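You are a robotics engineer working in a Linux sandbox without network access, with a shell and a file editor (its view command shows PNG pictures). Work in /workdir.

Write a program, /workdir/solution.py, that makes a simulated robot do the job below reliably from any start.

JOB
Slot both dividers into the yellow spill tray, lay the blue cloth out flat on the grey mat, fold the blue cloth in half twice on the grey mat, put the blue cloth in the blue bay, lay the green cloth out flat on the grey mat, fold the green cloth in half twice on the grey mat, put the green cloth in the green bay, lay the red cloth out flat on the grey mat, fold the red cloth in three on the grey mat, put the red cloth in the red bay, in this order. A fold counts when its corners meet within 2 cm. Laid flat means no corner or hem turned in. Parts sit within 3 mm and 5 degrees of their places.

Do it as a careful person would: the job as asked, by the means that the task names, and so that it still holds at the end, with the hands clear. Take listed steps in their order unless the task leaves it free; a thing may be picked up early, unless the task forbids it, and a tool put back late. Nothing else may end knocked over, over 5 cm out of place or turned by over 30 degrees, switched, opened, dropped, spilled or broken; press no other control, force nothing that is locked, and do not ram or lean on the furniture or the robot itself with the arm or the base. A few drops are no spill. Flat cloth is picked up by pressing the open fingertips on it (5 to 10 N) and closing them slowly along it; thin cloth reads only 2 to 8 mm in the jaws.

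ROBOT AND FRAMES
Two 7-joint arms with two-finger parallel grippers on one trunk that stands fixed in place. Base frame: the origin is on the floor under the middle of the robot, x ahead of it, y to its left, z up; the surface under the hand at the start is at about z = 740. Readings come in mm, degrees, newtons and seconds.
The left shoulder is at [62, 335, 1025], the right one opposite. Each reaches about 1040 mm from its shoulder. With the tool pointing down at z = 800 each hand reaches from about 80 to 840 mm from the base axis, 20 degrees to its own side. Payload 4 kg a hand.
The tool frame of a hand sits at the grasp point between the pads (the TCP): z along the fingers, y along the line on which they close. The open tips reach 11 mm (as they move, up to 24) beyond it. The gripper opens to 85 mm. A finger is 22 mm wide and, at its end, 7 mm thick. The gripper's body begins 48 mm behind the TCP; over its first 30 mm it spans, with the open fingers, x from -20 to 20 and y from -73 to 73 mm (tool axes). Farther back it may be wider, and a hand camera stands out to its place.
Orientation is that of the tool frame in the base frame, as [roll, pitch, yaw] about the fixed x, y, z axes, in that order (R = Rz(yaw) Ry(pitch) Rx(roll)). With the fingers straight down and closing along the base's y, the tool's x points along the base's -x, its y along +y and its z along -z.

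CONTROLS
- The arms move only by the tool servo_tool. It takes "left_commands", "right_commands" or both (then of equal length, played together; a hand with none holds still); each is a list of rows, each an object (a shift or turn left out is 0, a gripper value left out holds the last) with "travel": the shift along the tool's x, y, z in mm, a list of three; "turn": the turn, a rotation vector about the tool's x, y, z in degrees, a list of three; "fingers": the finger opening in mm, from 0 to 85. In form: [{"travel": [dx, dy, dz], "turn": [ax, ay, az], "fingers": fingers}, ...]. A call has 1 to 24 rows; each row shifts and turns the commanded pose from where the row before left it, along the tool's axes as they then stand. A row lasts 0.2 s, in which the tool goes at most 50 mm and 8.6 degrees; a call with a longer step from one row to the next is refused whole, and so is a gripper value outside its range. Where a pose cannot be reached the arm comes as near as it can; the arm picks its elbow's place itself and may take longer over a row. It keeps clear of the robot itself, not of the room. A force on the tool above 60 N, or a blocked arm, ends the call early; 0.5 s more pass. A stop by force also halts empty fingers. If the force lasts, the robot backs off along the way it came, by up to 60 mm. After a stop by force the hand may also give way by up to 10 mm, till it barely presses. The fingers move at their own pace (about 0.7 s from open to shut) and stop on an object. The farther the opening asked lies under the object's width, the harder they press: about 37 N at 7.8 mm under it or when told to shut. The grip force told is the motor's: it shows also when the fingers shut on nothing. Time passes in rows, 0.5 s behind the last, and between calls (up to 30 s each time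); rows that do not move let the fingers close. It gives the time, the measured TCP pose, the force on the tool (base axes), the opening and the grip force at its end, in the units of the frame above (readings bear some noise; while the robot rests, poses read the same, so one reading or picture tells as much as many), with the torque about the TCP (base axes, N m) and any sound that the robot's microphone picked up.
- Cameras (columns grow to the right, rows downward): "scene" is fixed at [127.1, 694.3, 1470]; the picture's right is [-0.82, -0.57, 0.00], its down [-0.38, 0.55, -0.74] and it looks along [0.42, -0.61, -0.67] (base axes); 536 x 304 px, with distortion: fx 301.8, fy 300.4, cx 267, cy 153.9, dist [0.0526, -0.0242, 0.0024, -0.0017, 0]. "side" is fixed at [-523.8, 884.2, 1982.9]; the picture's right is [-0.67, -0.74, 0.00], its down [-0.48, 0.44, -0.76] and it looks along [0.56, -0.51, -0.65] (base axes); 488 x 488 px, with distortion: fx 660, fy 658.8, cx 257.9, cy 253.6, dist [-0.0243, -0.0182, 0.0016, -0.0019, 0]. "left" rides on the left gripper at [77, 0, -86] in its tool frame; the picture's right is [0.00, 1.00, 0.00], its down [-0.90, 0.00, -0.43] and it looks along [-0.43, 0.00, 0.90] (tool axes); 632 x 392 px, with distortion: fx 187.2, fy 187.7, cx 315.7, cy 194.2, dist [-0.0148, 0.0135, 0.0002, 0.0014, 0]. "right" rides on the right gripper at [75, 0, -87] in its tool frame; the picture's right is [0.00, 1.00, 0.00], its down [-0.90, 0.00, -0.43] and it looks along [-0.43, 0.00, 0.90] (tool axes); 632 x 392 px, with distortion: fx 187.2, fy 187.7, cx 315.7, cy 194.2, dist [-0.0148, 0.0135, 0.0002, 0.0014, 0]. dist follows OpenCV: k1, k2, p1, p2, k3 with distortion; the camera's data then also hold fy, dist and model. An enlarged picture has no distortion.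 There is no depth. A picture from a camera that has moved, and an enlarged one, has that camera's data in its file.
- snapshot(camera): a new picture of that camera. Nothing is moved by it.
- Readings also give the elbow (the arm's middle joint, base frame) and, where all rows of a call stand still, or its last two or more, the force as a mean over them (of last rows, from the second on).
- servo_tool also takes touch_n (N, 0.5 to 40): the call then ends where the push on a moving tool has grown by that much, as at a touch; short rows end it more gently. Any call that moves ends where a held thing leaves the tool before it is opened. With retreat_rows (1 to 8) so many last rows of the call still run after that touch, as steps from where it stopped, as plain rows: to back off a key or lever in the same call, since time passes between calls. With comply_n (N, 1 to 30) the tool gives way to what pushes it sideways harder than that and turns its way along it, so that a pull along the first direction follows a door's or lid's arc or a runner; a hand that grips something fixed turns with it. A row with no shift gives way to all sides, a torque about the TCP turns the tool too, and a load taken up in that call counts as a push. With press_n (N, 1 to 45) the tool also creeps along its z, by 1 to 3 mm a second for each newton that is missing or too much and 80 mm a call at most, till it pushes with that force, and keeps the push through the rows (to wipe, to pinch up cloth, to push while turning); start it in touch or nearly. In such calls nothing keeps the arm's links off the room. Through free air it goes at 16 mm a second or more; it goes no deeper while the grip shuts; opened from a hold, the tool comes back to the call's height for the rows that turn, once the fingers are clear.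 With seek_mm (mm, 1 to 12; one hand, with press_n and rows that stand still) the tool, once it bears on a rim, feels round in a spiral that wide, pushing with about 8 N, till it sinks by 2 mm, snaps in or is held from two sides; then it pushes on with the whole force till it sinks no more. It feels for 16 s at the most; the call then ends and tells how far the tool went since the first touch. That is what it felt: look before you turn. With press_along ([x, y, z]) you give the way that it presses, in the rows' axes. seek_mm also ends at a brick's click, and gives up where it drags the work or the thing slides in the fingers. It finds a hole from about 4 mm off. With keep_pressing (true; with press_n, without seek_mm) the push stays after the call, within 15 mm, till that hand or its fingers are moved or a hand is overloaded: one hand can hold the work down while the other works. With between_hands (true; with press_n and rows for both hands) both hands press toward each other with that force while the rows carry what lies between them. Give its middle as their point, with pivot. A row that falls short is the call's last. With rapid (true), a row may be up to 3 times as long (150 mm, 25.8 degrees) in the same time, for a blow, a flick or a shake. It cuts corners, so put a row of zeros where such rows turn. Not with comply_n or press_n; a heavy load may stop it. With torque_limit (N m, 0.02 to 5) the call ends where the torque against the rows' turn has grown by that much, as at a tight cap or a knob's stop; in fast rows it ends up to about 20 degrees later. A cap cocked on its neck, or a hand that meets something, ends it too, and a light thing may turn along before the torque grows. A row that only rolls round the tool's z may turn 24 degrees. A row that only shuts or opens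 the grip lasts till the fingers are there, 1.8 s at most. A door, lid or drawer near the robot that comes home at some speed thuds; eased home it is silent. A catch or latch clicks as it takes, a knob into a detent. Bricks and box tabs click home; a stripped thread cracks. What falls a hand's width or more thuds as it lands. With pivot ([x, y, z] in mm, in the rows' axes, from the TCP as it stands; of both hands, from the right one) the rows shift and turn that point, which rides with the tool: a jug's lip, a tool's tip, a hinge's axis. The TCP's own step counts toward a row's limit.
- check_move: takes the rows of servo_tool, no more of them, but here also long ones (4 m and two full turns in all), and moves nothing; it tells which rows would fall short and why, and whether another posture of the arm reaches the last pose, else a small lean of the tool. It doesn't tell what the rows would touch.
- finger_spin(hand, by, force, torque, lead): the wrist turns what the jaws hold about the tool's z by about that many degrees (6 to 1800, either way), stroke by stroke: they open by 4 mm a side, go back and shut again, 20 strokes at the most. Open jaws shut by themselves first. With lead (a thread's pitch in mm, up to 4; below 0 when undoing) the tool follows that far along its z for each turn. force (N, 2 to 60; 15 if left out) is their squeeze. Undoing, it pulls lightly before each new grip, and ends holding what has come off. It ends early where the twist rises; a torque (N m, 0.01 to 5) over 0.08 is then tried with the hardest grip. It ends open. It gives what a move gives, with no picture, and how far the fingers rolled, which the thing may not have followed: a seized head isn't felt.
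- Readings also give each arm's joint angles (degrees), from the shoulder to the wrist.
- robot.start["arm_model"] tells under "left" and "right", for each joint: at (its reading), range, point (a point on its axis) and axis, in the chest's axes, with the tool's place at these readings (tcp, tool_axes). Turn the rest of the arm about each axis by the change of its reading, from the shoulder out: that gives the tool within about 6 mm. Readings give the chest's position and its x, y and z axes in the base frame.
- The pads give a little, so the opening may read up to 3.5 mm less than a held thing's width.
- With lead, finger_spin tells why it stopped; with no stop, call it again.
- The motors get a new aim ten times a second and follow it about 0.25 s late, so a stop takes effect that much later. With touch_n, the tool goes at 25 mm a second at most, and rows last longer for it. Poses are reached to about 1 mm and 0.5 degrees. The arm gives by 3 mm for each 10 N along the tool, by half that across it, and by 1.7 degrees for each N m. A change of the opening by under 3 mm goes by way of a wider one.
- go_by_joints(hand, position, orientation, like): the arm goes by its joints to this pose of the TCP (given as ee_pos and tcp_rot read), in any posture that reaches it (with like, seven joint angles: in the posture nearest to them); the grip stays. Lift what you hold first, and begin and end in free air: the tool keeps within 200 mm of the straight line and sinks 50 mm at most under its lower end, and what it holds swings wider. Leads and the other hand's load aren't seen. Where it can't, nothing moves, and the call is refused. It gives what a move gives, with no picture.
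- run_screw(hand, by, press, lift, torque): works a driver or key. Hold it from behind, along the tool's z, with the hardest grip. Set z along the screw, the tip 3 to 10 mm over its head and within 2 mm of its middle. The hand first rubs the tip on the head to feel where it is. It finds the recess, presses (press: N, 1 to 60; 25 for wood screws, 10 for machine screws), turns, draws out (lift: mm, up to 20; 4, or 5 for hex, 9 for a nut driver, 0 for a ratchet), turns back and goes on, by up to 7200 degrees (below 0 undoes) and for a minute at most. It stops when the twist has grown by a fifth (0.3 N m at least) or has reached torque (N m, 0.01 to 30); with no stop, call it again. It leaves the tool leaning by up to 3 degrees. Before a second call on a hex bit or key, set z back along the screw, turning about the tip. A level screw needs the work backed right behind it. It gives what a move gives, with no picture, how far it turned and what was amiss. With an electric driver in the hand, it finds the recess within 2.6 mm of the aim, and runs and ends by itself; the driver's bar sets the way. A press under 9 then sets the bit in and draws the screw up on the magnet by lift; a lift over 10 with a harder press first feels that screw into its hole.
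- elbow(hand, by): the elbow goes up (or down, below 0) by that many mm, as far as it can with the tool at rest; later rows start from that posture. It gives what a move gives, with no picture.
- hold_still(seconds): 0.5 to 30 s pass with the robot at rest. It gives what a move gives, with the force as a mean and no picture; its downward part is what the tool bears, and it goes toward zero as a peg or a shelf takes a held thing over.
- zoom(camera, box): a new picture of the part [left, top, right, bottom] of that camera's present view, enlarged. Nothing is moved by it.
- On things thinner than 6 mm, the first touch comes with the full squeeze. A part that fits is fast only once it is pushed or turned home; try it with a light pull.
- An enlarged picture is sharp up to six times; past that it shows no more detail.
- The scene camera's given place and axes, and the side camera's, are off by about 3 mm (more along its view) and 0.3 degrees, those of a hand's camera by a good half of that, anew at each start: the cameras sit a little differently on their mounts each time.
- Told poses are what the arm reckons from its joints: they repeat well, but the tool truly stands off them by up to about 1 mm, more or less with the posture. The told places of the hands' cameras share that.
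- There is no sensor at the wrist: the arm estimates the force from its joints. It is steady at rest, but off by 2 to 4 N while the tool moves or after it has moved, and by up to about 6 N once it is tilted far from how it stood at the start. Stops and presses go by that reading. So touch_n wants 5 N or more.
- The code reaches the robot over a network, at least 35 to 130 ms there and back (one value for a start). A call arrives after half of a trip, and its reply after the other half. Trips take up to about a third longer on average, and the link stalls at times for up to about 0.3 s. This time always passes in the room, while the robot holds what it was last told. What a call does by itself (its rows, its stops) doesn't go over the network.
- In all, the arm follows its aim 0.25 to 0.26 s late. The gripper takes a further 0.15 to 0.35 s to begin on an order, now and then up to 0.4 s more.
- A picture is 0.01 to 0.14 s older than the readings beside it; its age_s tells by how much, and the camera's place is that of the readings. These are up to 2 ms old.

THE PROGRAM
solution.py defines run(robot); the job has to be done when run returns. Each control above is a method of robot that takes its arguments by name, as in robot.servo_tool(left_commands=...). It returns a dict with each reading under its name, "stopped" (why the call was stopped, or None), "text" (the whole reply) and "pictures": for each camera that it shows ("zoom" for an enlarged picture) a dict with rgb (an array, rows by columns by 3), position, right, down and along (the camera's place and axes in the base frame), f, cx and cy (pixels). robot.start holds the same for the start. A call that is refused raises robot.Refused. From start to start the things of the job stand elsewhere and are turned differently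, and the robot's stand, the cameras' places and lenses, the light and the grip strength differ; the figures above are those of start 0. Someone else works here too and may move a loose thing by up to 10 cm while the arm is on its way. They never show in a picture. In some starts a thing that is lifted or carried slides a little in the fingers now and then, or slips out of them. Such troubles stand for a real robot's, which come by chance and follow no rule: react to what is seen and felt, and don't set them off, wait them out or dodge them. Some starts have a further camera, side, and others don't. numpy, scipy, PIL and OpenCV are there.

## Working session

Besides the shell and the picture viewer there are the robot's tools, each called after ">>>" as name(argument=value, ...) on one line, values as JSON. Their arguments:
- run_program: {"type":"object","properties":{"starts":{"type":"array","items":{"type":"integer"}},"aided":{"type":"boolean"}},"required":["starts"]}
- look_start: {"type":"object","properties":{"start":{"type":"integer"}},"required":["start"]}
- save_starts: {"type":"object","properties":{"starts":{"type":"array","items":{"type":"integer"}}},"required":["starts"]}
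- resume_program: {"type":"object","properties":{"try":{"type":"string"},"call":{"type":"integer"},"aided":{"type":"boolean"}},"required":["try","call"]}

Start 0 reads:
time_s: 0.0
left_ee_pos: [516.5, 355.5, 981.4]
left_tcp_rot: [-180.0, 0.0, 180.0]
left_contact_force: [0.0, 0.0, 0.0]
left_torque: [0.0, 0.0, 0.0]
left_finger_gap: 85.2
left_finger_force: 0.1
left_joint angles: [24.2, 26.6, 41.6, 90.2, -18.4, 70.2, -159.3]
left_elbow: [238.0, 258.1, 1398.8]
right_ee_pos: [529.3, -122.7, 1009.7]
right_tcp_rot: [179.9, 0.1, -180.0]
right_contact_force: [0.0, 0.0, 0.0]
right_torque: [0.0, 0.0, 0.0]
right_finger_gap: 85.2
right_finger_force: 0.0
right_joint angles: [2.3, 34.6, -39.1, 72.9, 21.3, 79.5, 140.0]
right_elbow: [296.0, -327.0, 1372.8]
chest position: [-0.0, 0.1, 1024.9]
chest axes: [[1.0, -0.0002, 0.0], [0.0002, 1.0, 0.0], [0.0, 0.0, 1.0]]
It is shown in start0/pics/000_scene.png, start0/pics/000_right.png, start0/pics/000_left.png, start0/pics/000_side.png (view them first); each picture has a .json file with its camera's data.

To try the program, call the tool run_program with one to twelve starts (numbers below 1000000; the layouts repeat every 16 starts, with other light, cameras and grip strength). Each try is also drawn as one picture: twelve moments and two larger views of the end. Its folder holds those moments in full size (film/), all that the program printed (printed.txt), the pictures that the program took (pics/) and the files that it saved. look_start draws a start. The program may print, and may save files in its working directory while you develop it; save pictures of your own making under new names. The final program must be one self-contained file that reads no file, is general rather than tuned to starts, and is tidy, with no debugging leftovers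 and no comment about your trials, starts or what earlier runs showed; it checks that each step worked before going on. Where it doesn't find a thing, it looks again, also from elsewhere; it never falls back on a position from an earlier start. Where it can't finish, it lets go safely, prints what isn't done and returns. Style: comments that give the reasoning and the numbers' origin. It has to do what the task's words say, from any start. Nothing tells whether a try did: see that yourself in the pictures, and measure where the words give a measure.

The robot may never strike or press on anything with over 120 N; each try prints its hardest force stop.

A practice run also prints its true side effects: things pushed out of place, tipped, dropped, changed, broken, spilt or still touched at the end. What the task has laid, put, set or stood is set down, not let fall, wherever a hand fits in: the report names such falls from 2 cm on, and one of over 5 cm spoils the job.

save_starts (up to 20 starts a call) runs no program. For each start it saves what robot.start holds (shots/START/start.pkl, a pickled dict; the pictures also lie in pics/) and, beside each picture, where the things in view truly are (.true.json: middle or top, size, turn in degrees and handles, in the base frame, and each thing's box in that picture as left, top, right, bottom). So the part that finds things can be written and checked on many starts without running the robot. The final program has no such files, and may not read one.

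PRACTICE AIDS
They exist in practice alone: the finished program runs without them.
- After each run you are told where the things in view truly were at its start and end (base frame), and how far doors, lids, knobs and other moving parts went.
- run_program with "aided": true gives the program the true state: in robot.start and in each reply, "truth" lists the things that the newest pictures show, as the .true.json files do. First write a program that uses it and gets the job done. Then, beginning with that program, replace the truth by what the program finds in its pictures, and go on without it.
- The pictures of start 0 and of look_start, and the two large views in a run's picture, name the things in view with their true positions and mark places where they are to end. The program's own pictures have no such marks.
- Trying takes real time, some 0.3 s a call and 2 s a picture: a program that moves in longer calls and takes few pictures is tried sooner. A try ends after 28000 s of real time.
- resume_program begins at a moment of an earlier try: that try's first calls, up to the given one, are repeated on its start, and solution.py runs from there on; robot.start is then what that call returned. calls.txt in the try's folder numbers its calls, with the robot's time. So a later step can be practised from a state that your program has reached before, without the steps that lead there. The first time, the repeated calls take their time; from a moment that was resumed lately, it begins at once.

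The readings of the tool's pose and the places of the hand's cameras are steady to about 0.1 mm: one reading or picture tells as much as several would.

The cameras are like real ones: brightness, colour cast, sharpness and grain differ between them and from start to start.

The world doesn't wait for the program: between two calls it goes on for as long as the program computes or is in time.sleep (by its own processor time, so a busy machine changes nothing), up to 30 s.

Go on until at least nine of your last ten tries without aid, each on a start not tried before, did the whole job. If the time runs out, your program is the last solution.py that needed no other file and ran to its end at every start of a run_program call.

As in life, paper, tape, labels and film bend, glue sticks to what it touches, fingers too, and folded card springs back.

```bash
cd /workdir; ls -laR . | head -50; cat start0/pics/*.json; nproc; free -g; python3 -c "import cv2, scipy, numpy; print(cv2.__version__, scipy.__version__, numpy.__version__)"; pip list 2>/dev/null
```

```text
.:
total 16
drwxr-xr-x  4 agent agent 4096 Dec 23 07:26 .
drwxr-xr-x 22 root  root  4096 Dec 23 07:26 ..
drwxr-xr-x  2 agent agent 4096 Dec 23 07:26 pics
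drwxr-xr-x  3 agent agent 4096 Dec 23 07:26 start0

./pics:
total 8
drwxr-xr-x 2 agent agent 4096 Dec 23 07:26 .
drwxr-xr-x 4 agent agent 4096 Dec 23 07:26 ..

./start0:
total 12
drwxr-xr-x 3 agent agent 4096 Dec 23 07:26 .
drwxr-xr-x 4 agent agent 4096 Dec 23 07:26 ..
drwxr-xr-x 2 agent agent 4096 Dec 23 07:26 pics

./start0/pics:
total 1188
drwxr-xr-x 2 agent agent   4096 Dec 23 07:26 .
drwxr-xr-x 3 agent agent   4096 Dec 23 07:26 ..
-rw-r--r-- 1 agent agent    272 Jan  1  1970 000_left.json
-rw-r--r-- 1 agent agent 346811 Jan  1  1970 000_left.png
-rw-r--r-- 1 agent agent    271 Jan  1  1970 000_right.json
-rw-r--r-- 1 agent agent 303615 Jan  1  1970 000_right.png
-rw-r--r-- 1 agent agent    276 Jan  1  1970 000_scene.json
-rw-r--r-- 1 agent agent 219070 Jan  1  1970 000_scene.png
-rw-r--r-- 1 agent agent    276 Jan  1  1970 000_side.json
-rw-r--r-- 1 agent agent 313512 Jan  1  1970 000_side.png
{"position": [440.3, 355.0, 1068.8], "right": [0.001, 1.0, -0.0011], "down": [0.9025, -0.0005, 0.4307], "along": [0.4307, -0.0014, -0.9025], "f": 187.2, "cx": 315.7, "cy": 194.2, "fy": 187.7, "dist": [-0.0148, 0.0135, 0.0002, 0.0014, 0], "model": "radial", "age_s": 0.022}{"position": [453.7, -122.9, 1095.7], "right": [-0.0002, 1.0, 0.0013], "down": [0.9019, -0.0004, 0.432], "along": [0.432, 0.0013, -0.9019], "f": 187.2, "cx": 315.7, "cy": 194.2, "fy": 187.7, "dist": [-0.0148, 0.0135, 0.0002, 0.0014, 0], "model": "radial", "age_s": 0.038}{"position": [127.1, 694.3, 1470.0], "right": [-0.8226, -0.5686, 0.0], "down": [-0.3803, 0.5502, -0.7434], "along": [0.4227, -0.6115, -0.6688], "f": 301.8, "cx": 267.0, "cy": 153.9, "fy": 300.4, "dist": [0.0526, -0.0242, 0.0024, -0.0017, 0], "model": "radial", "age_s": 0.087}{"position": [-523.8, 884.2, 1982.9], "right": [-0.672, -0.7405, 0.0],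 "down": [-0.4847, 0.4399, -0.756], "along": [0.5599, -0.5081, -0.6545], "f": 660.0, "cx": 257.9, "cy": 253.6, "fy": 658.8, "dist": [-0.0243, -0.0182, 0.0016, -0.0019, 0], "model": "radial", "age_s": 0.069}2
               total        used        free      shared  buff/cache   available
Mem:               3           0           3           0           0           3
Swap:              0           0           0
4.12.0 1.16.1 2.3.5
```

View /workdir/start0/pics/000_scene.png

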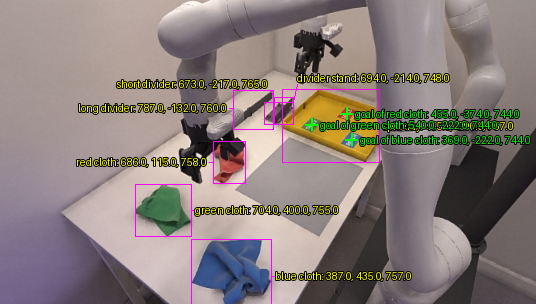

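View /workdir/start0/pics/000_right.png

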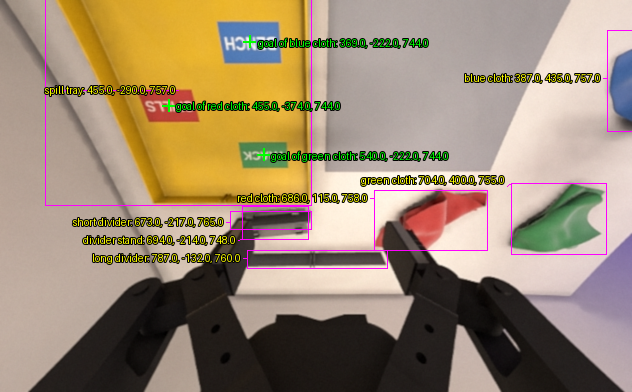

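View /workdir/start0/pics/000_left.png

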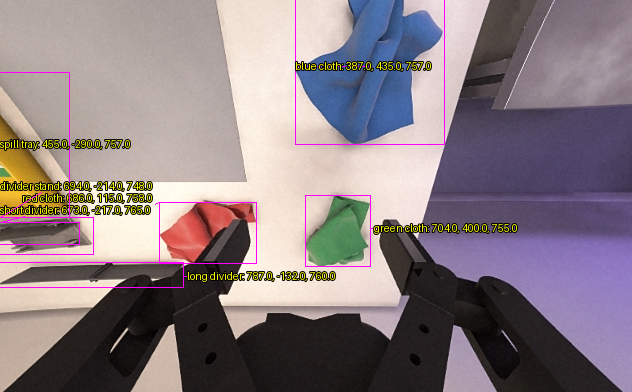

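View /workdir/start0/pics/000_side.png

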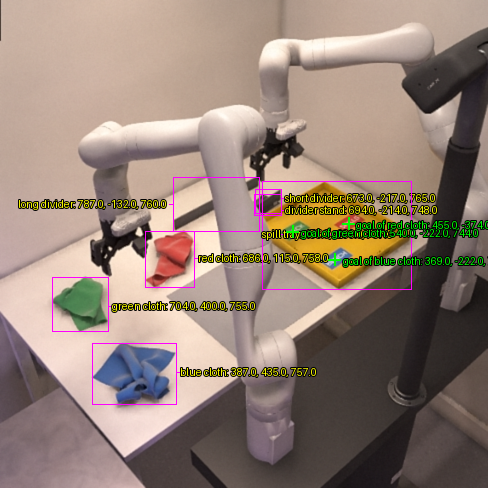

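>>> save_starts(starts=[0,1,2,3,4,5,6,7,8,9,10,11,12,13,14,15])

```text
shots/0: start.pkl, pics/000_scene.true.json, pics/000_right.true.json, pics/000_left.true.json, pics/000_side.true.json
shots/1: start.pkl, pics/000_scene.true.json, pics/000_right.true.json, pics/000_left.true.json, pics/000_side.true.json
shots/2: start.pkl, pics/000_scene.true.json, pics/000_right.true.json, pics/000_left.true.json, pics/000_side.true.json
shots/3: start.pkl, pics/000_scene.true.json, pics/000_right.true.json, pics/000_left.true.json, pics/000_side.true.json
shots/4: start.pkl, pics/000_scene.true.json, pics/000_right.true.json, pics/000_left.true.json, pics/000_side.true.json
shots/5: start.pkl, pics/000_scene.true.json, pics/000_right.true.json, pics/000_left.true.json, pics/000_side.true.json
shots/6: start.pkl, pics/000_scene.true.json, pics/000_right.true.json, pics/000_left.true.json, pics/000_side.true.json
shots/7: start.pkl, pics/000_scene.true.json, pics/000_right.true.json, pics/000_left.true.json, pics/000_side.true.json
shots/8: start.pkl, pics/000_scene.true.json, pics/000_right.true.json, pics/000_left.true.json, pics/000_side.true.json
shots/9: start.pkl, pics/000_scene.true.json, pics/000_right.true.json, pics/000_left.true.json, pics/000_side.true.json
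shots/10: start.pkl, pics/000_scene.true.json, pics/000_right.true.json, pics/000_left.true.json, pics/000_side.true.json
shots/11: start.pkl, pics/000_scene.true.json, pics/000_right.true.json, pics/000_left.true.json, pics/000_side.true.json
shots/12: start.pkl, pics/000_scene.true.json, pics/000_right.true.json, pics/000_left.true.json, pics/000_side.true.json
shots/13: start.pkl, pics/000_scene.true.json, pics/000_right.true.json, pics/000_left.true.json, pics/000_side.true.json
shots/14: start.pkl, pics/000_scene.true.json, pics/000_right.true.json, pics/000_left.true.json, pics/000_side.true.json
shots/15: start.pkl, pics/000_scene.true.json, pics/000_right.true.json, pics/000_left.true.json, pics/000_side.true.json
```

```bash
cd /workdir; ls -R shots | head -40; cat shots/0/pics/*.true.json | head -150
```

```text
shots:
0
1
10
11
12
13
14
15
2
3
4
5
6
7
8
9

shots/0:
pics
start.pkl

shots/0/pics:
000_left.json
000_left.png
000_left.true.json
000_right.json
000_right.png
000_right.true.json
000_scene.json
000_scene.png
000_scene.true.json
000_side.json
000_side.png
000_side.true.json

shots/1:
pics
start.pkl

{"time_s": 0.0, "things": [{"name": "long divider", "centre": [787.0, -132.0, 760.0], "size": [340.0, 16.0, 40.0], "yaw": -90.0, "tilt": 0, "foot_top_z": [740.0, 780.0], "box": [-1, 262, 183, 287]}, {"name": "short divider", "centre": [673.0, -217.0, 765.0], "size": [164.0, 4.0, 40.0], "yaw": -84.0, "tilt": 0, "foot_top_z": [745.0, 785.0], "box": [-31, 222, 79, 244]}, {"name": "blue cloth", "centre": [387.0, 435.0, 757.0], "corners": [[501.0, 435.0, 748.0], [359.0, 516.0, 762.0], [309.0, 440.0, 747.0], [398.0, 325.0, 743.0]], "top_z": 795.0, "own_corners": [[378.0, 500.0, 741.0], [314.0, 404.0, 743.0], [398.0, 325.0, 743.0], [471.0, 517.0, 741.0]], "lies_open":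 0.36, "box": [295, -8, 444, 144]}, {"name": "grey mat", "top": [425.0, 60.0, 741.0], "size": [330.0, 300.0], "yaw": -90.0}, {"name": "blue bay", "top": [369.0, -222.0, 744.0], "size": [164.0, 167.0], "yaw": -90.0}, {"name": "green cloth", "centre": [704.0, 400.0, 755.0], "corners": [[760.0, 340.0, 753.0], [756.0, 462.0, 742.0], [620.0, 463.0, 741.0], [600.0, 391.0, 743.0]], "top_z": 788.0, "own_corners": [[713.0, 438.0, 741.0], [775.0, 392.0, 741.0], [700.0, 462.0, 773.0], [620.0, 463.0, 741.0]], "lies_open": 0.26, "box": [305, 195, 370, 266]}, {"name": "green bay", "top": [540.0, -222.0, 744.0], "size": [164.0, 167.0], "yaw": -90.0}, {"name": "red cloth", "centre": [686.0, 115.0, 758.0], "corners": [[771.0, 69.0, 741.0], [664.0, 231.0, 742.0], [611.0, 129.0, 760.0], [754.0, 19.0, 741.0]], "top_z": 790.0, "own_corners": [[669.0, 129.0, 741.0], [765.0, 20.0, 742.0], [666.0, 57.0, 781.0], [664.0, 231.0, 742.0]], "lies_open": 0.27, "box": [159, 202, 256, 263]}, {"name": "red bay", "top": [455.0, -374.0, 744.0], "size": [132.0, 338.0], "yaw": -90.0}, {"name": "spill tray", "centre": [455.0, -290.0, 757.0], "size": [312.0, 350.0, 34.0], "yaw": -90.0, "tilt": 0, "foot_top_z": [740.0, 774.0], "box": [-37, 72, 69, 217]}, {"name": "divider stand", "centre": [694.0, -214.0, 748.0], "size": [140.0, 70.0, 17.0], "yaw": -84.0, "tilt": 0, "foot_top_z": [740.0, 757.0], "box": [-11, 217, 93, 254]}]}{"time_s": 0.0, "things": [{"name": "long divider", "centre": [787.0, -132.0, 760.0], "size": [340.0, 16.0, 40.0], "yaw": -90.0, "tilt": 0, "foot_top_z": [740.0, 780.0], "box": [247, 250, 387, 268]}, {"name": "short divider", "centre": [673.0, -217.0, 765.0], "size": [164.0, 4.0, 40.0], "yaw": -84.0, "tilt": 0, "foot_top_z": [745.0, 785.0], "box": [230, 211, 311, 229]}, {"name": "blue cloth",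 "centre": [387.0, 435.0, 757.0], "corners": [[501.0, 435.0, 748.0], [359.0, 516.0, 762.0], [309.0, 440.0, 747.0], [398.0, 325.0, 743.0]], "top_z": 795.0, "own_corners": [[378.0, 500.0, 741.0], [314.0, 404.0, 743.0], [398.0, 325.0, 743.0], [471.0, 517.0, 741.0]], "lies_open": 0.36, "box": [607, 30, 680, 131]}, {"name": "grey mat", "top": [425.0, 60.0, 741.0], "size": [330.0, 300.0], "yaw": -90.0}, {"name": "blue bay", "top": [369.0, -222.0, 744.0], "size": [164.0, 167.0], "yaw": -90.0}, {"name": "green cloth", "centre": [704.0, 400.0, 755.0], "corners": [[760.0, 340.0, 753.0], [756.0, 462.0, 742.0], [620.0, 463.0, 741.0], [600.0, 391.0, 743.0]], "top_z": 788.0, "own_corners": [[713.0, 438.0, 741.0], [775.0, 392.0, 741.0], [700.0, 462.0, 773.0], [620.0, 463.0, 741.0]], "lies_open": 0.26, "box": [511, 183, 606, 254]}, {"name": "green bay", "top": [540.0, -222.0, 744.0], "size": [164.0, 167.0], "yaw": -90.0}, {"name": "red cloth", "centre": [686.0, 115.0, 758.0], "corners": [[771.0, 69.0, 741.0], [664.0, 231.0, 742.0], [611.0, 129.0, 760.0], [754.0, 19.0, 741.0]], "top_z": 790.0, "own_corners": [[669.0, 129.0, 741.0], [765.0, 20.0, 742.0], [666.0, 57.0, 781.0], [664.0, 231.0, 742.0]], "lies_open": 0.27, "box": [374, 190, 487, 250]}, {"name": "red bay", "top": [455.0, -374.0, 744.0], "size": [132.0, 338.0], "yaw": -90.0}, {"name": "spill tray", "centre": [455.0, -290.0, 757.0], "size": [312.0, 350.0, 34.0], "yaw": -90.0, "tilt": 0, "foot_top_z": [740.0, 774.0], "box": [45, -19, 311, 205]}, {"name": "divider stand", "centre": [694.0, -214.0, 748.0], "size": [140.0, 70.0, 17.0], "yaw": -84.0, "tilt": 0, "foot_top_z": [740.0, 757.0], "box": [242, 206, 308, 239]}]}{"time_s": 0.0, "things": [{"name": "long divider", "centre": [787.0, -132.0, 760.0], "size": [340.0, 16.0, 40.0], "yaw":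 -90.0, "tilt": 0, "foot_top_z": [740.0, 780.0], "box": [233, 90, 273, 129]}, {"name": "short divider", "centre": [673.0, -217.0, 765.0], "size": [164.0, 4.0, 40.0], "yaw": -84.0, "tilt": 0, "foot_top_z": [745.0, 785.0], "box": [274, 97, 293, 124]}, {"name": "blue cloth", "centre": [387.0, 435.0, 757.0], "corners": [[501.0, 435.0, 748.0], [359.0, 516.0, 762.0], [309.0, 440.0, 747.0], [398.0, 325.0, 743.0]], "top_z": 795.0, "own_corners": [[378.0, 500.0, 741.0], [314.0, 404.0, 743.0], [398.0, 325.0, 743.0], [471.0, 517.0, 741.0]], "lies_open": 0.36, "box": [191, 239, 271, 309]}, {"name": "grey mat", "top": [425.0, 60.0, 741.0], "size": [330.0, 300.0], "yaw": -90.0}, {"name": "blue bay", "top": [369.0, -222.0, 744.0], "size": [164.0, 167.0], "yaw": -90.0}, {"name": "green cloth", "centre": [704.0, 400.0, 755.0], "corners": [[760.0, 340.0, 753.0], [756.0, 462.0, 742.0], [620.0, 463.0, 741.0], [600.0, 391.0, 743.0]], "top_z": 788.0, "own_corners": [[713.0, 438.0, 741.0], [775.0, 392.0, 741.0], [700.0, 462.0, 773.0], [620.0, 463.0, 741.0]], "lies_open": 0.26, "box": [135, 184, 191, 236]}, {"name": "green bay", "top": [540.0, -222.0, 744.0], "size": [164.0, 167.0], "yaw": -90.0}, {"name": "red cloth", "centre": [686.0, 115.0, 758.0], "corners": [[771.0, 69.0, 741.0], [664.0, 231.0, 742.0], [611.0, 129.0, 760.0], [754.0, 19.0, 741.0]], "top_z": 790.0, "own_corners": [[669.0, 129.0, 741.0], [765.0, 20.0, 742.0], [666.0, 57.0, 781.0], [664.0, 231.0, 742.0]], "lies_open": 0.27, "box": [213, 141, 245, 183]}, {"name": "red bay", "top": [455.0, -374.0, 744.0], "size": [132.0, 338.0], "yaw": -90.0}, {"name": "spill tray", "centre": [455.0, -290.0, 757.0], "size": [312.0, 350.0, 34.0], "yaw": -90.0, "tilt": 0, "foot_top_z": [740.0, 774.0], "box": [282, 89, 379, 162]}, {"name": "divider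 stand", "centre": [694.0, -214.0, 748.0], "size": [140.0, 70.0, 17.0], "yaw": -84.0, "tilt": 0, "foot_top_z": [740.0, 757.0], "box": [264, 102, 293, 124]}]}{"time_s": 0.0, "things": [{"name": "long divider", "centre": [787.0, -132.0, 760.0], "size": [340.0, 16.0, 40.0], "yaw": -90.0, "tilt": 0, "foot_top_z": [740.0, 780.0], "box": [173, 177, 259, 231]}, {"name": "short divider", "centre": [673.0, -217.0, 765.0], "size": [164.0, 4.0, 40.0], "yaw": -84.0, "tilt": 0, "foot_top_z": [745.0, 785.0], "box": [255, 189, 281, 213]}, {"name": "blue cloth", "centre": [387.0, 435.0, 757.0], "corners": [[501.0, 435.0, 748.0], [359.0, 516.0, 762.0], [309.0, 440.0, 747.0], [398.0, 325.0, 743.0]], "top_z": 795.0, "own_corners": [[378.0, 500.0, 741.0], [314.0, 404.0, 743.0], [398.0, 325.0, 743.0], [471.0, 517.0, 741.0]], "lies_open": 0.36, "box": [92, 343, 176, 404]}, {"name": "grey mat", "top": [425.0, 60.0, 741.0], "size": [330.0, 300.0], "yaw": -90.0}, {"name": "blue bay", "top": [369.0, -222.0, 744.0], "size": [164.0, 167.0], "yaw": -90.0}, {"name": "green cloth", "centre": [704.0, 400.0, 755.0], "corners": [[760.0, 340.0, 753.0], [756.0, 462.0, 742.0], [620.0, 463.0, 741.0], [600.0, 391.0, 743.0]], "top_z": 788.0, "own_corners": [[713.0, 438.0, 741.0], [775.0, 392.0, 741.0], [700.0, 462.0, 773.0], [620.0, 463.0, 741.0]], "lies_open": 0.26, "box": [52, 277, 108, 331]}, {"name": "green bay", "top": [540.0, -222.0, 744.0], "size": [164.0, 167.0], "yaw": -90.0}, {"name": "red cloth", "centre": [686.0, 115.0, 758.0], "corners": [[771.0, 69.0, 741.0], [664.0, 231.0, 742.0], [611.0, 129.0, 760.0], [754.0, 19.0, 741.0]], "top_z": 790.0, "own_corners": [[669.0, 129.0, 741.0], [765.0, 20.0, 742.0], [666.0, 57.0, 781.0], [664.0, 231.0, 742.0]], "lies_open": 0.27, "box": [145, 231, 194, 287]},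 {"name": "red bay", "top": [455.0, -374.0, 744.0], "size": [132.0, 338.0], "yaw": -90.0}, {"name": "spill tray", "centre": [455.0, -290.0, 757.0], "size": [312.0, 350.0, 34.0], "yaw": -90.0, "tilt": 0, "foot_top_z": [740.0, 774.0], "box": [262, 181, 411, 289]}, {"name": "divider stand", "centre": [694.0, -214.0, 748.0], "size": [140.0, 70.0, 17.0], "yaw": -84.0, "tilt": 0, "foot_top_z": [740.0, 757.0], "box": [254, 194, 281, 215]}]}
```

```bash
cd /workdir; cat > /tmp/summ.py <<'E'
import json,glob,pickle
for s in range(16):
    th={}
    for f in glob.glob(f'shots/{s}/pics/*.true.json'):
        for t in json.load(open(f))['things']: th[t['name']]=t
    print('--',s, sorted(f.split('_')[-1][:-10] for f in glob.glob(f'shots/{s}/pics/*.true.json')))
    for n in sorted(th):
        t=th[n]
        if 'cloth' in n: print('  ',n,t['centre'],t['top_z'],t['lies_open'])
        else: print('  ',n,t.get('centre',t.get('top')),t['size'],t['yaw'])
st=pickle.load(open('shots/0/start.pkl','rb'))
for k,v in st.items():
    if k=='pictures':
        for c,p in v.items(): print(c,{a:(b if a!='rgb' else b.shape) for a,b in p.items()})
    else: print(k,repr(v)[:3000])
E
python3 /tmp/summ.py
```

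```text
-- 0 ['left', 'right', 'scene', 'side']
   blue bay [369.0, -222.0, 744.0] [164.0, 167.0] -90.0
   blue cloth [387.0, 435.0, 757.0] 795.0 0.36
   divider stand [694.0, -214.0, 748.0] [140.0, 70.0, 17.0] -84.0
   green bay [540.0, -222.0, 744.0] [164.0, 167.0] -90.0
   green cloth [704.0, 400.0, 755.0] 788.0 0.26
   grey mat [425.0, 60.0, 741.0] [330.0, 300.0] -90.0
   long divider [787.0, -132.0, 760.0] [340.0, 16.0, 40.0] -90.0
   red bay [455.0, -374.0, 744.0] [132.0, 338.0] -90.0
   red cloth [686.0, 115.0, 758.0] 790.0 0.27
   short divider [673.0, -217.0, 765.0] [164.0, 4.0, 40.0] -84.0
   spill tray [455.0, -290.0, 757.0] [312.0, 350.0, 34.0] -90.0
-- 1 ['left', 'right', 'scene', 'side']
   blue bay [419.0, -272.0, 744.0] [164.0, 167.0] -90.0
   blue cloth [445.0, 393.0, 754.0] 789.0 0.48
   divider stand [750.0, -274.0, 748.0] [140.0, 70.0, 17.0] -108.0
   green bay [590.0, -272.0, 744.0] [164.0, 167.0] -90.0
   green cloth [697.0, 333.0, 754.0] 781.0 0.27
   grey mat [475.0, 10.0, 741.0] [330.0, 300.0] -90.0
   long divider [771.0, -281.0, 765.0] [340.0, 16.0, 40.0] -108.0
   red bay [505.0, -424.0, 744.0] [132.0, 338.0] -90.0
   red cloth [757.0, 106.0, 757.0] 792.0 0.23
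   short divider [729.0, -267.0, 765.0] [164.0, 4.0, 40.0] -108.0
   spill tray [505.0, -340.0, 757.0] [312.0, 350.0, 34.0] -90.0
-- 2 ['left', 'right', 'scene', 'side']
   blue bay [419.0, -322.0, 744.0] [164.0, 167.0] -90.0
   blue cloth [423.0, 335.0, 757.0] 803.0 0.26
   divider stand [736.0, -297.0, 748.0] [140.0, 70.0, 17.0] -95.0
   green bay [590.0, -322.0, 744.0] [164.0, 167.0] -90.0
   green cloth [791.0, 272.0, 755.0] 789.0 0.26
   grey mat [475.0, -40.0, 741.0] [330.0, 300.0] -90.0
   long divider [758.0, -299.0, 765.0] [340.0, 16.0, 40.0] -95.0
   red bay [505.0, -474.0, 744.0] [132.0, 338.0] -90.0
   red cloth [712.0, 9.0, 757.0] 796.0 0.25
   short divider [714.0, -295.0, 765.0] [164.0, 4.0, 40.0] -95.0
   spill tray [505.0, -390.0, 757.0] [312.0, 350.0, 34.0] -90.0
-- 3 ['left', 'right', 'scene', 'side']
   blue bay [419.0, -272.0, 744.0] [164.0, 167.0] -90.0
   blue cloth [442.0, 313.0, 757.0] 794.0 0.43
   divider stand [760.0, -302.0, 748.0] [140.0, 70.0, 17.0] -108.0
   green bay [590.0, -272.0, 744.0] [164.0, 167.0] -90.0
   green cloth [723.0, 342.0, 758.0] 797.0 0.25
   grey mat [475.0, 10.0, 741.0] [330.0, 300.0] -90.0
   long divider [781.0, -309.0, 765.0] [340.0, 16.0, 40.0] -108.0
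   red bay [505.0, -424.0, 744.0] [132.0, 338.0] -90.0
   red cloth [721.0, 88.0, 759.0] 798.0 0.24
   short divider [739.0, -296.0, 765.0] [164.0, 4.0, 40.0] -108.0
   spill tray [505.0, -340.0, 757.0] [312.0, 350.0, 34.0] -90.0
-- 4 ['left', 'right', 'scene', 'side']
   blue bay [319.0, -172.0, 744.0] [164.0, 167.0] -90.0
   blue cloth [387.0, 436.0, 759.0] 801.0 0.38
   divider stand [644.0, -164.0, 748.0] [140.0, 70.0, 17.0] -87.0
   green bay [490.0, -172.0, 744.0] [164.0, 167.0] -90.0
   green cloth [664.0, 370.0, 756.0] 791.0 0.25
   grey mat [375.0, 110.0, 741.0] [330.0, 300.0] -90.0
   long divider [751.0, -164.0, 760.0] [340.0, 16.0, 40.0] -78.0
   red bay [405.0, -324.0, 744.0] [132.0, 338.0] -90.0
   red cloth [610.0, 176.0, 758.0] 795.0 0.23
   short divider [623.0, -165.0, 765.0] [164.0, 4.0, 40.0] -87.0
   spill tray [405.0, -240.0, 757.0] [312.0, 350.0, 34.0] -90.0
-- 5 ['left', 'right', 'scene', 'side']
   blue bay [419.0, -272.0, 744.0] [164.0, 167.0] -90.0
   blue cloth [448.0, 350.0, 755.0] 791.0 0.46
   green bay [590.0, -272.0, 744.0] [164.0, 167.0] -90.0
   green cloth [686.0, 363.0, 754.0] 800.0 0.29
   grey mat [475.0, 10.0, 741.0] [330.0, 300.0] -90.0
   long divider [889.0, -279.0, 760.0] [340.0, 16.0, 40.0] -86.0
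   red bay [505.0, -424.0, 744.0] [132.0, 338.0] -90.0
   red cloth [800.0, 99.0, 760.0] 796.0 0.26
   short divider [727.0, -247.0, 765.0] [164.0, 4.0, 40.0] -96.0
   spill tray [505.0, -340.0, 757.0] [312.0, 350.0, 34.0] -90.0
-- 6 ['left', 'right', 'scene', 'side']
   blue bay [369.0, -222.0, 744.0] [164.0, 167.0] -90.0
   blue cloth [427.0, 450.0, 756.0] 794.0 0.41
   divider stand [710.0, -238.0, 748.0] [140.0, 70.0, 17.0] -99.0
   green bay [540.0, -222.0, 744.0] [164.0, 167.0] -90.0
   green cloth [748.0, 392.0, 756.0] 794.0 0.25
   grey mat [425.0, 60.0, 741.0] [330.0, 300.0] -90.0
   long divider [815.0, -217.0, 760.0] [340.0, 16.0, 40.0] 76.0
   red bay [455.0, -374.0, 744.0] [132.0, 338.0] -90.0
   red cloth [665.0, 98.0, 760.0] 798.0 0.24
   short divider [688.0, -235.0, 765.0] [164.0, 4.0, 40.0] -99.0
   spill tray [455.0, -290.0, 757.0] [312.0, 350.0, 34.0] -90.0
-- 7 ['left', 'right', 'scene', 'side']
   blue bay [419.0, -222.0, 744.0] [164.0, 167.0] -90.0
   blue cloth [455.0, 403.0, 757.0] 797.0 0.4
   divider stand [746.0, -125.0, 748.0] [140.0, 70.0, 17.0] -86.0
   green bay [590.0, -222.0, 744.0] [164.0, 167.0] -90.0
   green cloth [759.0, 383.0, 755.0] 791.0 0.27
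   grey mat [475.0, 60.0, 741.0] [330.0, 300.0] -90.0
   long divider [881.0, -241.0, 760.0] [340.0, 16.0, 40.0] 80.0
   red bay [505.0, -374.0, 744.0] [132.0, 338.0] -90.0
   red cloth [701.0, 118.0, 759.0] 798.0 0.24
   short divider [724.0, -126.0, 765.0] [164.0, 4.0, 40.0] -86.0
   spill tray [505.0, -290.0, 757.0] [312.0, 350.0, 34.0] -90.0
-- 8 ['left', 'right', 'scene', 'side']
   blue bay [419.0, -272.0, 744.0] [164.0, 167.0] -90.0
   blue cloth [464.0, 319.0, 754.0] 791.0 0.46
   divider stand [750.0, -270.0, 748.0] [140.0, 70.0, 17.0] -90.0
   green bay [590.0, -272.0, 744.0] [164.0, 167.0] -90.0
   green cloth [715.0, 356.0, 756.0] 786.0 0.24
   grey mat [475.0, 10.0, 741.0] [330.0, 300.0] -90.0
   long divider [867.0, -302.0, 760.0] [340.0, 16.0, 40.0] 117.0
   red bay [505.0, -424.0, 744.0] [132.0, 338.0] -90.0
   red cloth [723.0, 132.0, 756.0] 799.0 0.25
   short divider [728.0, -270.0, 765.0] [164.0, 4.0, 40.0] -90.0
   spill tray [505.0, -340.0, 757.0] [312.0, 350.0, 34.0] -90.0
-- 9 ['left', 'right', 'scene', 'side']
   blue bay [369.0, -172.0, 744.0] [164.0, 167.0] -90.0
   blue cloth [404.0, 391.0, 756.0] 794.0 0.41
   divider stand [713.0, -166.0, 748.0] [140.0, 70.0, 17.0] -94.0
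   green bay [540.0, -172.0, 744.0] [164.0, 167.0] -90.0
   green cloth [737.0, 438.0, 753.0] 783.0 0.25
   grey mat [425.0, 110.0, 741.0] [330.0, 300.0] -90.0
   long divider [811.0, -153.0, 760.0] [340.0, 16.0, 40.0] -128.0
   red bay [455.0, -324.0, 744.0] [132.0, 338.0] -90.0
   red cloth [704.0, 178.0, 758.0] 792.0 0.24
   short divider [691.0, -164.0, 765.0] [164.0, 4.0, 40.0] -94.0
   spill tray [455.0, -240.0, 757.0] [312.0, 350.0, 34.0] -90.0
-- 10 ['left', 'right', 'scene', 'side']
   blue bay [369.0, -272.0, 744.0] [164.0, 167.0] -90.0
   blue cloth [423.0, 327.0, 755.0] 790.0 0.44
   divider stand [704.0, -206.0, 748.0] [140.0, 70.0, 17.0] -108.0
   green bay [540.0, -272.0, 744.0] [164.0, 167.0] -90.0
   green cloth [690.0, 276.0, 753.0] 785.0 0.27
   grey mat [425.0, 10.0, 741.0] [330.0, 300.0] -90.0
   long divider [810.0, -235.0, 760.0] [340.0, 16.0, 40.0] 65.0
   red bay [455.0, -424.0, 744.0] [132.0, 338.0] -90.0
   red cloth [713.0, 50.0, 757.0] 796.0 0.25
   short divider [683.0, -199.0, 765.0] [164.0, 4.0, 40.0] -108.0
   spill tray [455.0, -340.0, 757.0] [312.0, 350.0, 34.0] -90.0
-- 11 ['left', 'right', 'scene', 'side']
   blue bay [369.0, -322.0, 744.0] [164.0, 167.0] -90.0
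   blue cloth [407.0, 258.0, 760.0] 808.0 0.31
   divider stand [694.0, -233.0, 748.0] [140.0, 70.0, 17.0] -95.0
   green bay [540.0, -322.0, 744.0] [164.0, 167.0] -90.0
   green cloth [676.0, 305.0, 757.0] 789.0 0.26
   grey mat [425.0, -40.0, 741.0] [330.0, 300.0] -90.0
   long divider [826.0, -270.0, 760.0] [340.0, 16.0, 40.0] 65.0
   red bay [455.0, -474.0, 744.0] [132.0, 338.0] -90.0
   red cloth [735.0, -17.0, 759.0] 792.0 0.25
   short divider [672.0, -232.0, 765.0] [164.0, 4.0, 40.0] -95.0
   spill tray [455.0, -390.0, 757.0] [312.0, 350.0, 34.0] -90.0
-- 12 ['left', 'right', 'scene', 'side']
   blue bay [419.0, -272.0, 744.0] [164.0, 167.0] -90.0
   blue cloth [427.0, 361.0, 754.0] 788.0 0.46
   divider stand [742.0, -221.0, 748.0] [140.0, 70.0, 17.0] -84.0
   green bay [590.0, -272.0, 744.0] [164.0, 167.0] -90.0
   green cloth [689.0, 266.0, 755.0] 790.0 0.25
   grey mat [475.0, 10.0, 741.0] [330.0, 300.0] -90.0
   long divider [850.0, -276.0, 760.0] [340.0, 16.0, 40.0] 89.0
   red bay [505.0, -424.0, 744.0] [132.0, 338.0] -90.0
   red cloth [754.0, 62.0, 756.0] 795.0 0.27
   short divider [720.0, -224.0, 765.0] [164.0, 4.0, 40.0] -84.0
   spill tray [505.0, -340.0, 757.0] [312.0, 350.0, 34.0] -90.0
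-- 13 ['left', 'right', 'scene', 'side']
   blue bay [369.0, -272.0, 744.0] [164.0, 167.0] -90.0
   blue cloth [393.0, 311.0, 756.0] 792.0 0.31
   divider stand [706.0, -244.0, 748.0] [140.0, 70.0, 17.0] -113.0
   green bay [540.0, -272.0, 744.0] [164.0, 167.0] -90.0
   green cloth [736.0, 292.0, 756.0] 784.0 0.25
   grey mat [425.0, 10.0, 741.0] [330.0, 300.0] -90.0
   long divider [894.0, -230.0, 760.0] [340.0, 16.0, 40.0] 89.0
   red bay [455.0, -424.0, 744.0] [132.0, 338.0] -90.0
   red cloth [708.0, 29.0, 758.0] 797.0 0.24
   short divider [686.0, -235.0, 765.0] [164.0, 4.0, 40.0] -113.0
   spill tray [455.0, -340.0, 757.0] [312.0, 350.0, 34.0] -90.0
-- 14 ['left', 'right', 'scene', 'side']
   blue bay [369.0, -222.0, 744.0] [164.0, 167.0] -90.0
   blue cloth [412.0, 361.0, 758.0] 795.0 0.35
   divider stand [692.0, -246.0, 748.0] [140.0, 70.0, 17.0] -84.0
   green bay [540.0, -222.0, 744.0] [164.0, 167.0] -90.0
   green cloth [651.0, 363.0, 755.0] 787.0 0.26
   grey mat [425.0, 60.0, 741.0] [330.0, 300.0] -90.0
   long divider [828.0, -132.0, 760.0] [340.0, 16.0, 40.0] 102.0
   red bay [455.0, -374.0, 744.0] [132.0, 338.0] -90.0
   red cloth [668.0, 139.0, 758.0] 801.0 0.26
   short divider [670.0, -248.0, 765.0] [164.0, 4.0, 40.0] -84.0
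   spill tray [455.0, -290.0, 757.0] [312.0, 350.0, 34.0] -90.0
-- 15 ['left', 'right', 'scene', 'side']
   blue bay [369.0, -272.0, 744.0] [164.0, 167.0] -90.0
   blue cloth [352.0, 307.0, 758.0] 797.0 0.37
   divider stand [761.0, -214.0, 748.0] [140.0, 70.0, 17.0] -78.0
   green bay [540.0, -272.0, 744.0] [164.0, 167.0] -90.0
   green cloth [707.0, 350.0, 755.0] 788.0 0.26
   grey mat [425.0, 10.0, 741.0] [330.0, 300.0] -90.0
   long divider [782.0, -210.0, 765.0] [340.0, 16.0, 40.0] -78.0
   red bay [455.0, -424.0, 744.0] [132.0, 338.0] -90.0
   red cloth [691.0, 112.0, 756.0] 788.0 0.23
   short divider [739.0, -218.0, 765.0] [164.0, 4.0, 40.0] -78.0
   spill tray [455.0, -340.0, 757.0] [312.0, 350.0, 34.0] -90.0
stopped None
text 'time_s: 0.0\nleft_ee_pos: [516.5, 355.5, 981.4]\nleft_tcp_rot: [-180.0, 0.0, 180.0]\nleft_contact_force: [0.0, 0.0, 0.0]\nleft_torque: [0.0, 0.0, 0.0]\nleft_finger_gap: 85.2\nleft_finger_force: 0.1\nleft_joint angles: [24.2, 26.6, 41.6, 90.2, -18.4, 70.2, -159.3]\nleft_elbow: [238.0, 258.1, 1398.8]\nright_ee_pos: [529.3, -122.7, 1009.7]\nright_tcp_rot: [179.9, 0.1, -180.0]\nright_contact_force: [0.0, 0.0, 0.0]\nright_torque: [0.0, 0.0, 0.0]\nright_finger_gap: 85.2\nright_finger_force: 0.0\nright_joint angles: [2.3, 34.6, -39.1, 72.9, 21.3, 79.5, 140.0]\nright_elbow: [296.0, -327.0, 1372.8]\nchest position: [-0.0, 0.1, 1024.9]\nchest axes: [[1.0, -0.0002, 0.0], [0.0002, 1.0, 0.0], [0.0, 0.0, 1.0]]'
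time_s 0.0
left_ee_pos [516.5, 355.5, 981.4]
left_tcp_rot [-180.0, 0.0, 180.0]
left_contact_force [0.0, 0.0, 0.0]
left_torque [0.0, 0.0, 0.0]
left_finger_gap 85.2
left_finger_force 0.1
left_joint angles [24.2, 26.6, 41.6, 90.2, -18.4, 70.2, -159.3]
left_elbow [238.0, 258.1, 1398.8]
right_ee_pos [529.3, -122.7, 1009.7]
right_tcp_rot [179.9, 0.1, -180.0]
right_contact_force [0.0, 0.0, 0.0]
right_torque [0.0, 0.0, 0.0]
right_finger_gap 85.2
right_finger_force 0.0
right_joint angles [2.3, 34.6, -39.1, 72.9, 21.3, 79.5, 140.0]
right_elbow [296.0, -327.0, 1372.8]
chest position [-0.0, 0.1, 1024.9]
chest axes [[1.0, -0.0002, 0.0], [0.0002, 1.0, 0.0], [0.0, 0.0, 1.0]]
scene {'position': array([ 127.1,  694.3, 1470. ]), 'right': array([-0.8226, -0.5686,  0.    ]), 'down': array([-0.3803,  0.5502, -0.7434]), 'along': array([ 0.4227, -0.6115, -0.6688]), 'f': 301.8, 'cx': 267.0, 'cy': 153.9, 'fy': 300.4, 'dist': array([ 0.0526, -0.0242,  0.0024, -0.0017,  0.    ]), 'model': 'radial', 'age_s': 0.087, 'rgb': (304, 536, 3)}
right {'position': array([ 453.7, -122.9, 1095.7]), 'right': array([-2.0e-04,  1.0e+00,  1.3e-03]), 'down': array([ 9.019e-01, -4.000e-04,  4.320e-01]), 'along': array([ 0.432 ,  0.0013, -0.9019]), 'f': 187.2, 'cx': 315.7, 'cy': 194.2, 'fy': 187.7, 'dist': array([-0.0148,  0.0135,  0.0002,  0.0014,  0.    ]), 'model': 'radial', 'age_s': 0.038, 'rgb': (392, 632, 3)}
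left {'position': array([ 440.3,  355. , 1068.8]), 'right': array([ 0.001 ,  1.    , -0.0011]), 'down': array([ 9.025e-01, -5.000e-04,  4.307e-01]), 'along': array([ 0.4307, -0.0014, -0.9025]), 'f': 187.2, 'cx': 315.7, 'cy': 194.2, 'fy': 187.7, 'dist': array([-0.0148,  0.0135,  0.0002,  0.0014,  0.    ]), 'model': 'radial', 'age_s': 0.022, 'rgb': (392, 632, 3)}
side {'position': array([-523.8,  884.2, 1982.9]), 'right': array([-0.672 , -0.7405,  0.    ]), 'down': array([-0.4847,  0.4399, -0.756 ]), 'along': array([ 0.5599, -0.5081, -0.6545]), 'f': 660.0, 'cx': 257.9, 'cy': 253.6, 'fy': 658.8, 'dist': array([-0.0243, -0.0182,  0.0016, -0.0019,  0.    ]), 'model': 'radial', 'age_s': 0.069, 'rgb': (488, 488, 3)}
arm_model {'left': {'at': [24.22, 26.59, 41.58, 90.23, -18.38, 70.21, -159.34], 'range': [[-175.0, 175.0], [-126.0, 126.0], [-175.0, 175.0], [2.0, 145.0], [-175.0, 175.0], [-117.0, 117.0], [-175.0, 175.0]], 'point': [[60.0, 330.0, -128.4], [62.2, 334.9, 0.0], [150.7, 302.1, 188.1], [238.1, 257.5, 374.4], [423.1, 320.7, 301.9], [516.5, 355.7, 266.1], [516.5, 355.6, 98.6]], 'axis': [[0.0, 0.0, -1.0], [0.4102, 0.912, 0.0], [0.4082, -0.1836, 0.8942], [-0.2343, 0.9257, 0.2971], [0.8807, 0.3315, -0.3384], [-0.3522, 0.9359, 0.0003], [0.0001, 0.0004, -1.0]], 'slides': [False, False, False, False, False, False, False], 'tcp': [516.6, 355.6, -43.4], 'tool_axes': [[-1.0, 0.0006, -0.0001], [0.0006, 1.0, 0.0004], [0.0001, 0.0004, -1.0]]}, 'right': {'at': [2.28, 34.62, -39.05, 72.9, 21.29, 79.48, 140.01], 'range': [[-175.0, 175.0], [-126.0, 126.0], [-175.0, 175.0], [2.0, 145.0], [-175.0, 175.0], [-117.0, 117.0], [-175.0, 175.0]], 'point': [[60.0, -330.0, -128.4], [60.2, -335.4, 0.0], [179.9, -337.0, 173.1], [295.8, -327.4, 348.5], [449.3, -190.7, 313.4], [529.0, -123.6, 294.3], [529.2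, -123.0, 126.9]], 'axis': [[0.0, 0.0, 1.0], [-0.0398, 0.9992, 0.0], [-0.5677, -0.0226, -0.823], [-0.549, 0.7553, 0.3579], [-0.7533, -0.6327, 0.1797], [-0.6431, 0.7658, 0.0009], [-0.0017, -0.0025, 1.0]], 'slides': [False, False, False, False, False, False, False], 'tcp': [529.4, -122.6, -15.2], 'tool_axes': [[-1.0, -0.0006, -0.0017], [-0.0006, 1.0, 0.0025], [0.0017, 0.0025, -1.0]]}}
```

```bash
cd /workdir; cat > /tmp/mont.py <<'E'
import pickle,numpy as np,cv2
for cam in ['right','left','scene']:
    ims=[pickle.load(open(f'shots/{s}/start.pkl','rb'))['pictures'][cam]['rgb'] for s in range(16)]
    rows=[np.hstack(ims[i*4:i*4+4]) for i in range(4)]
    m=np.vstack(rows)
    cv2.imwrite(f'/tmp/m_{cam}.png',cv2.resize(m[...,::-1],None,fx=0.75,fy=0.75,interpolation=cv2.INTER_AREA))
for s in range(16):
    st=pickle.load(open(f'shots/{s}/start.pkl','rb'))
    print(s,st['left_ee_pos'],st['left_tcp_rot'],st['right_ee_pos'],st['right_tcp_rot'],st['chest position'],st['pictures']['scene']['position'],st['pictures']['scene']['f'],st['pictures']['left']['f'],st['pictures']['left']['rgb'].shape, st['left_joint angles'])
E
python3 /tmp/mont.py
```

```text
0 [516.5, 355.5, 981.4] [-180.0, 0.0, 180.0] [529.3, -122.7, 1009.7] [179.9, 0.1, -180.0] [-0.0, 0.1, 1024.9] [ 127.1  694.3 1470. ] 301.8 187.2 (392, 632, 3) [24.2, 26.6, 41.6, 90.2, -18.4, 70.2, -159.3]
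1 [509.4, 189.0, 1019.6] [179.9, -0.1, -180.0] [490.5, -233.8, 1012.5] [180.0, 0.0, 179.9] [0.0, -0.0, 1024.8] [ 867.4  466.9 1669. ] 276.3 187.2 (392, 632, 3) [-7.7, 29.0, -40.9, 80.4, 19.0, 77.7, 146.3]
2 [501.9, 207.1, 1053.7] [-179.9, 0.0, 179.9] [499.1, -215.7, 1015.9] [179.9, 0.1, 179.9] [0.0, 0.1, 1024.9] [ 767.1  431.8 1666.2] 254.4 187.2 (392, 632, 3) [-4.7, 23.8, -31.0, 78.5, 12.1, 80.9, 154.0]
3 [435.8, 145.9, 1058.4] [-179.9, 0.0, 179.9] [493.7, -227.6, 1049.9] [-180.0, 0.1, -180.0] [-0.2, 0.1, 1024.8] [ 162.9 1375.3 1876.4] 409.2 187.2 (392, 632, 3) [-3.1, 19.7, -41.0, 85.3, 13.0, 79.7, 141.6]
4 [455.5, 379.3, 1039.7] [180.0, 0.0, 179.9] [450.3, -90.9, 1029.7] [-179.9, 0.0, 180.0] [-0.0, 0.1, 1024.8] [  58.   655.3 1603.2] 360.8 187.2 (392, 632, 3) [31.1, 16.4, 50.8, 93.9, -13.0, 75.9, -158.2]
5 [505.1, 200.7, 1050.1] [180.0, 0.0, -180.0] [414.3, -199.9, 1075.0] [179.9, 0.1, -180.0] [-0.2, -0.1, 1024.6] [-211.1  806.6 1655.2] 409.2 187.2 (392, 632, 3) [-19.8, 34.7, -65.1, 77.5, 31.2, 86.8, 137.3]
6 [477.0, 260.2, 1069.7] [-180.0, 0.0, -180.0] [531.2, -116.3, 1009.6] [180.0, 0.1, 179.9] [-0.1, 0.0, 1024.9] [ 608.3  637.8 1688.8] 275.0 187.2 (392, 632, 3) [-14.1, 18.6, -33.0, 83.0, 10.1, 81.5, 161.0]
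7 [523.4, 345.3, 1064.3] [-180.0, 0.1, -179.9] [524.0, -145.6, 1019.1] [180.0, 0.1, 179.9] [0.0, -0.1, 1024.9] [ 793.7  668.4 1642.8] 285.5 187.2 (392, 632, 3) [32.4, 27.2, 56.4, 78.2, -22.4, 86.2, -157.6]
8 [479.9, 255.0, 999.3] [-180.0, 0.0, -180.0] [512.7, -178.3, 1040.1] [-179.9, 0.0, -179.9] [0.1, -0.0, 1024.8] [ 794.9  650.1 1631. ] 291.3 187.2 (392, 632, 3) [-14.4, 22.3, -34.6, 92.0, 13.2, 69.9, 157.3]
9 [467.1, 278.0, 1037.1] [180.0, 0.1, -180.0] [529.2, -123.0, 1027.4] [179.9, 0.0, -179.9] [-0.2, -0.0, 1024.9] [ 801.9  854.3 1421.2] 308.5 187.2 (392, 632, 3) [-36.2, 27.9, -66.7, 89.4, 25.9, 79.8, 147.2]
10 [501.3, 208.4, 979.4] [180.0, 0.0, 179.9] [497.4, -220.4, 1001.7] [180.0, 0.0, 179.8] [0.1, -0.2, 1024.8] [ 828.2  684.  1477.6] 318.8 187.2 (392, 632, 3) [-12.5, 29.9, -43.5, 88.2, 21.3, 70.4, 145.7]
11 [440.0, 132.6, 1065.4] [180.0, 0.0, 179.9] [501.2, -211.7, 1033.9] [179.9, 0.2, 180.0] [-0.1, 0.1, 1024.9] [ 296.5  621.  1537.1] 335.1 187.2 (392, 632, 3) [-2.2, 21.5, -43.2, 82.5, 14.7, 81.8, 138.9]
12 [480.6, 253.7, 1016.2] [-179.9, 0.1, 179.9] [494.6, -226.5, 995.4] [180.0, 0.1, 180.0] [0.0, -0.1, 1024.6] [ 738.9  698.4 1524.7] 296.9 187.2 (392, 632, 3) [-30.3, 30.8, -64.3, 89.3, 28.1, 77.6, 143.3]
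13 [511.5, 182.2, 1013.1] [-179.9, 0.0, -180.0] [497.6, -218.8, 1006.5] [180.0, 0.0, 179.9] [-0.2, -0.0, 1024.7] [ 801.9  499.9 1687.8] 280.9 187.2 (392, 632, 3) [-8.0, 30.2, -42.9, 80.6, 20.6, 77.1, 144.5]
14 [559.3, 283.5, 980.4] [-180.0, 0.0, 180.0] [511.8, -182.7, 1002.4] [179.9, 0.0, 179.9] [0.1, 0.1, 1024.8] [ 759.3  990.5 1709.6] 409.2 187.2 (392, 632, 3) [-22.8, 38.2, -51.1, 78.8, 29.6, 76.8, 151.2]
15 [500.1, 212.5, 1040.3] [-180.0, 0.0, 180.0] [521.6, -152.8, 990.9] [-179.9, 0.0, -180.0] [-0.1, 0.0, 1024.8] [ 828.3  688.9 1386.3] 287.3 187.2 (392, 632, 3) [-15.8, 28.1, -49.4, 80.7, 21.3, 80.7, 146.4]
```

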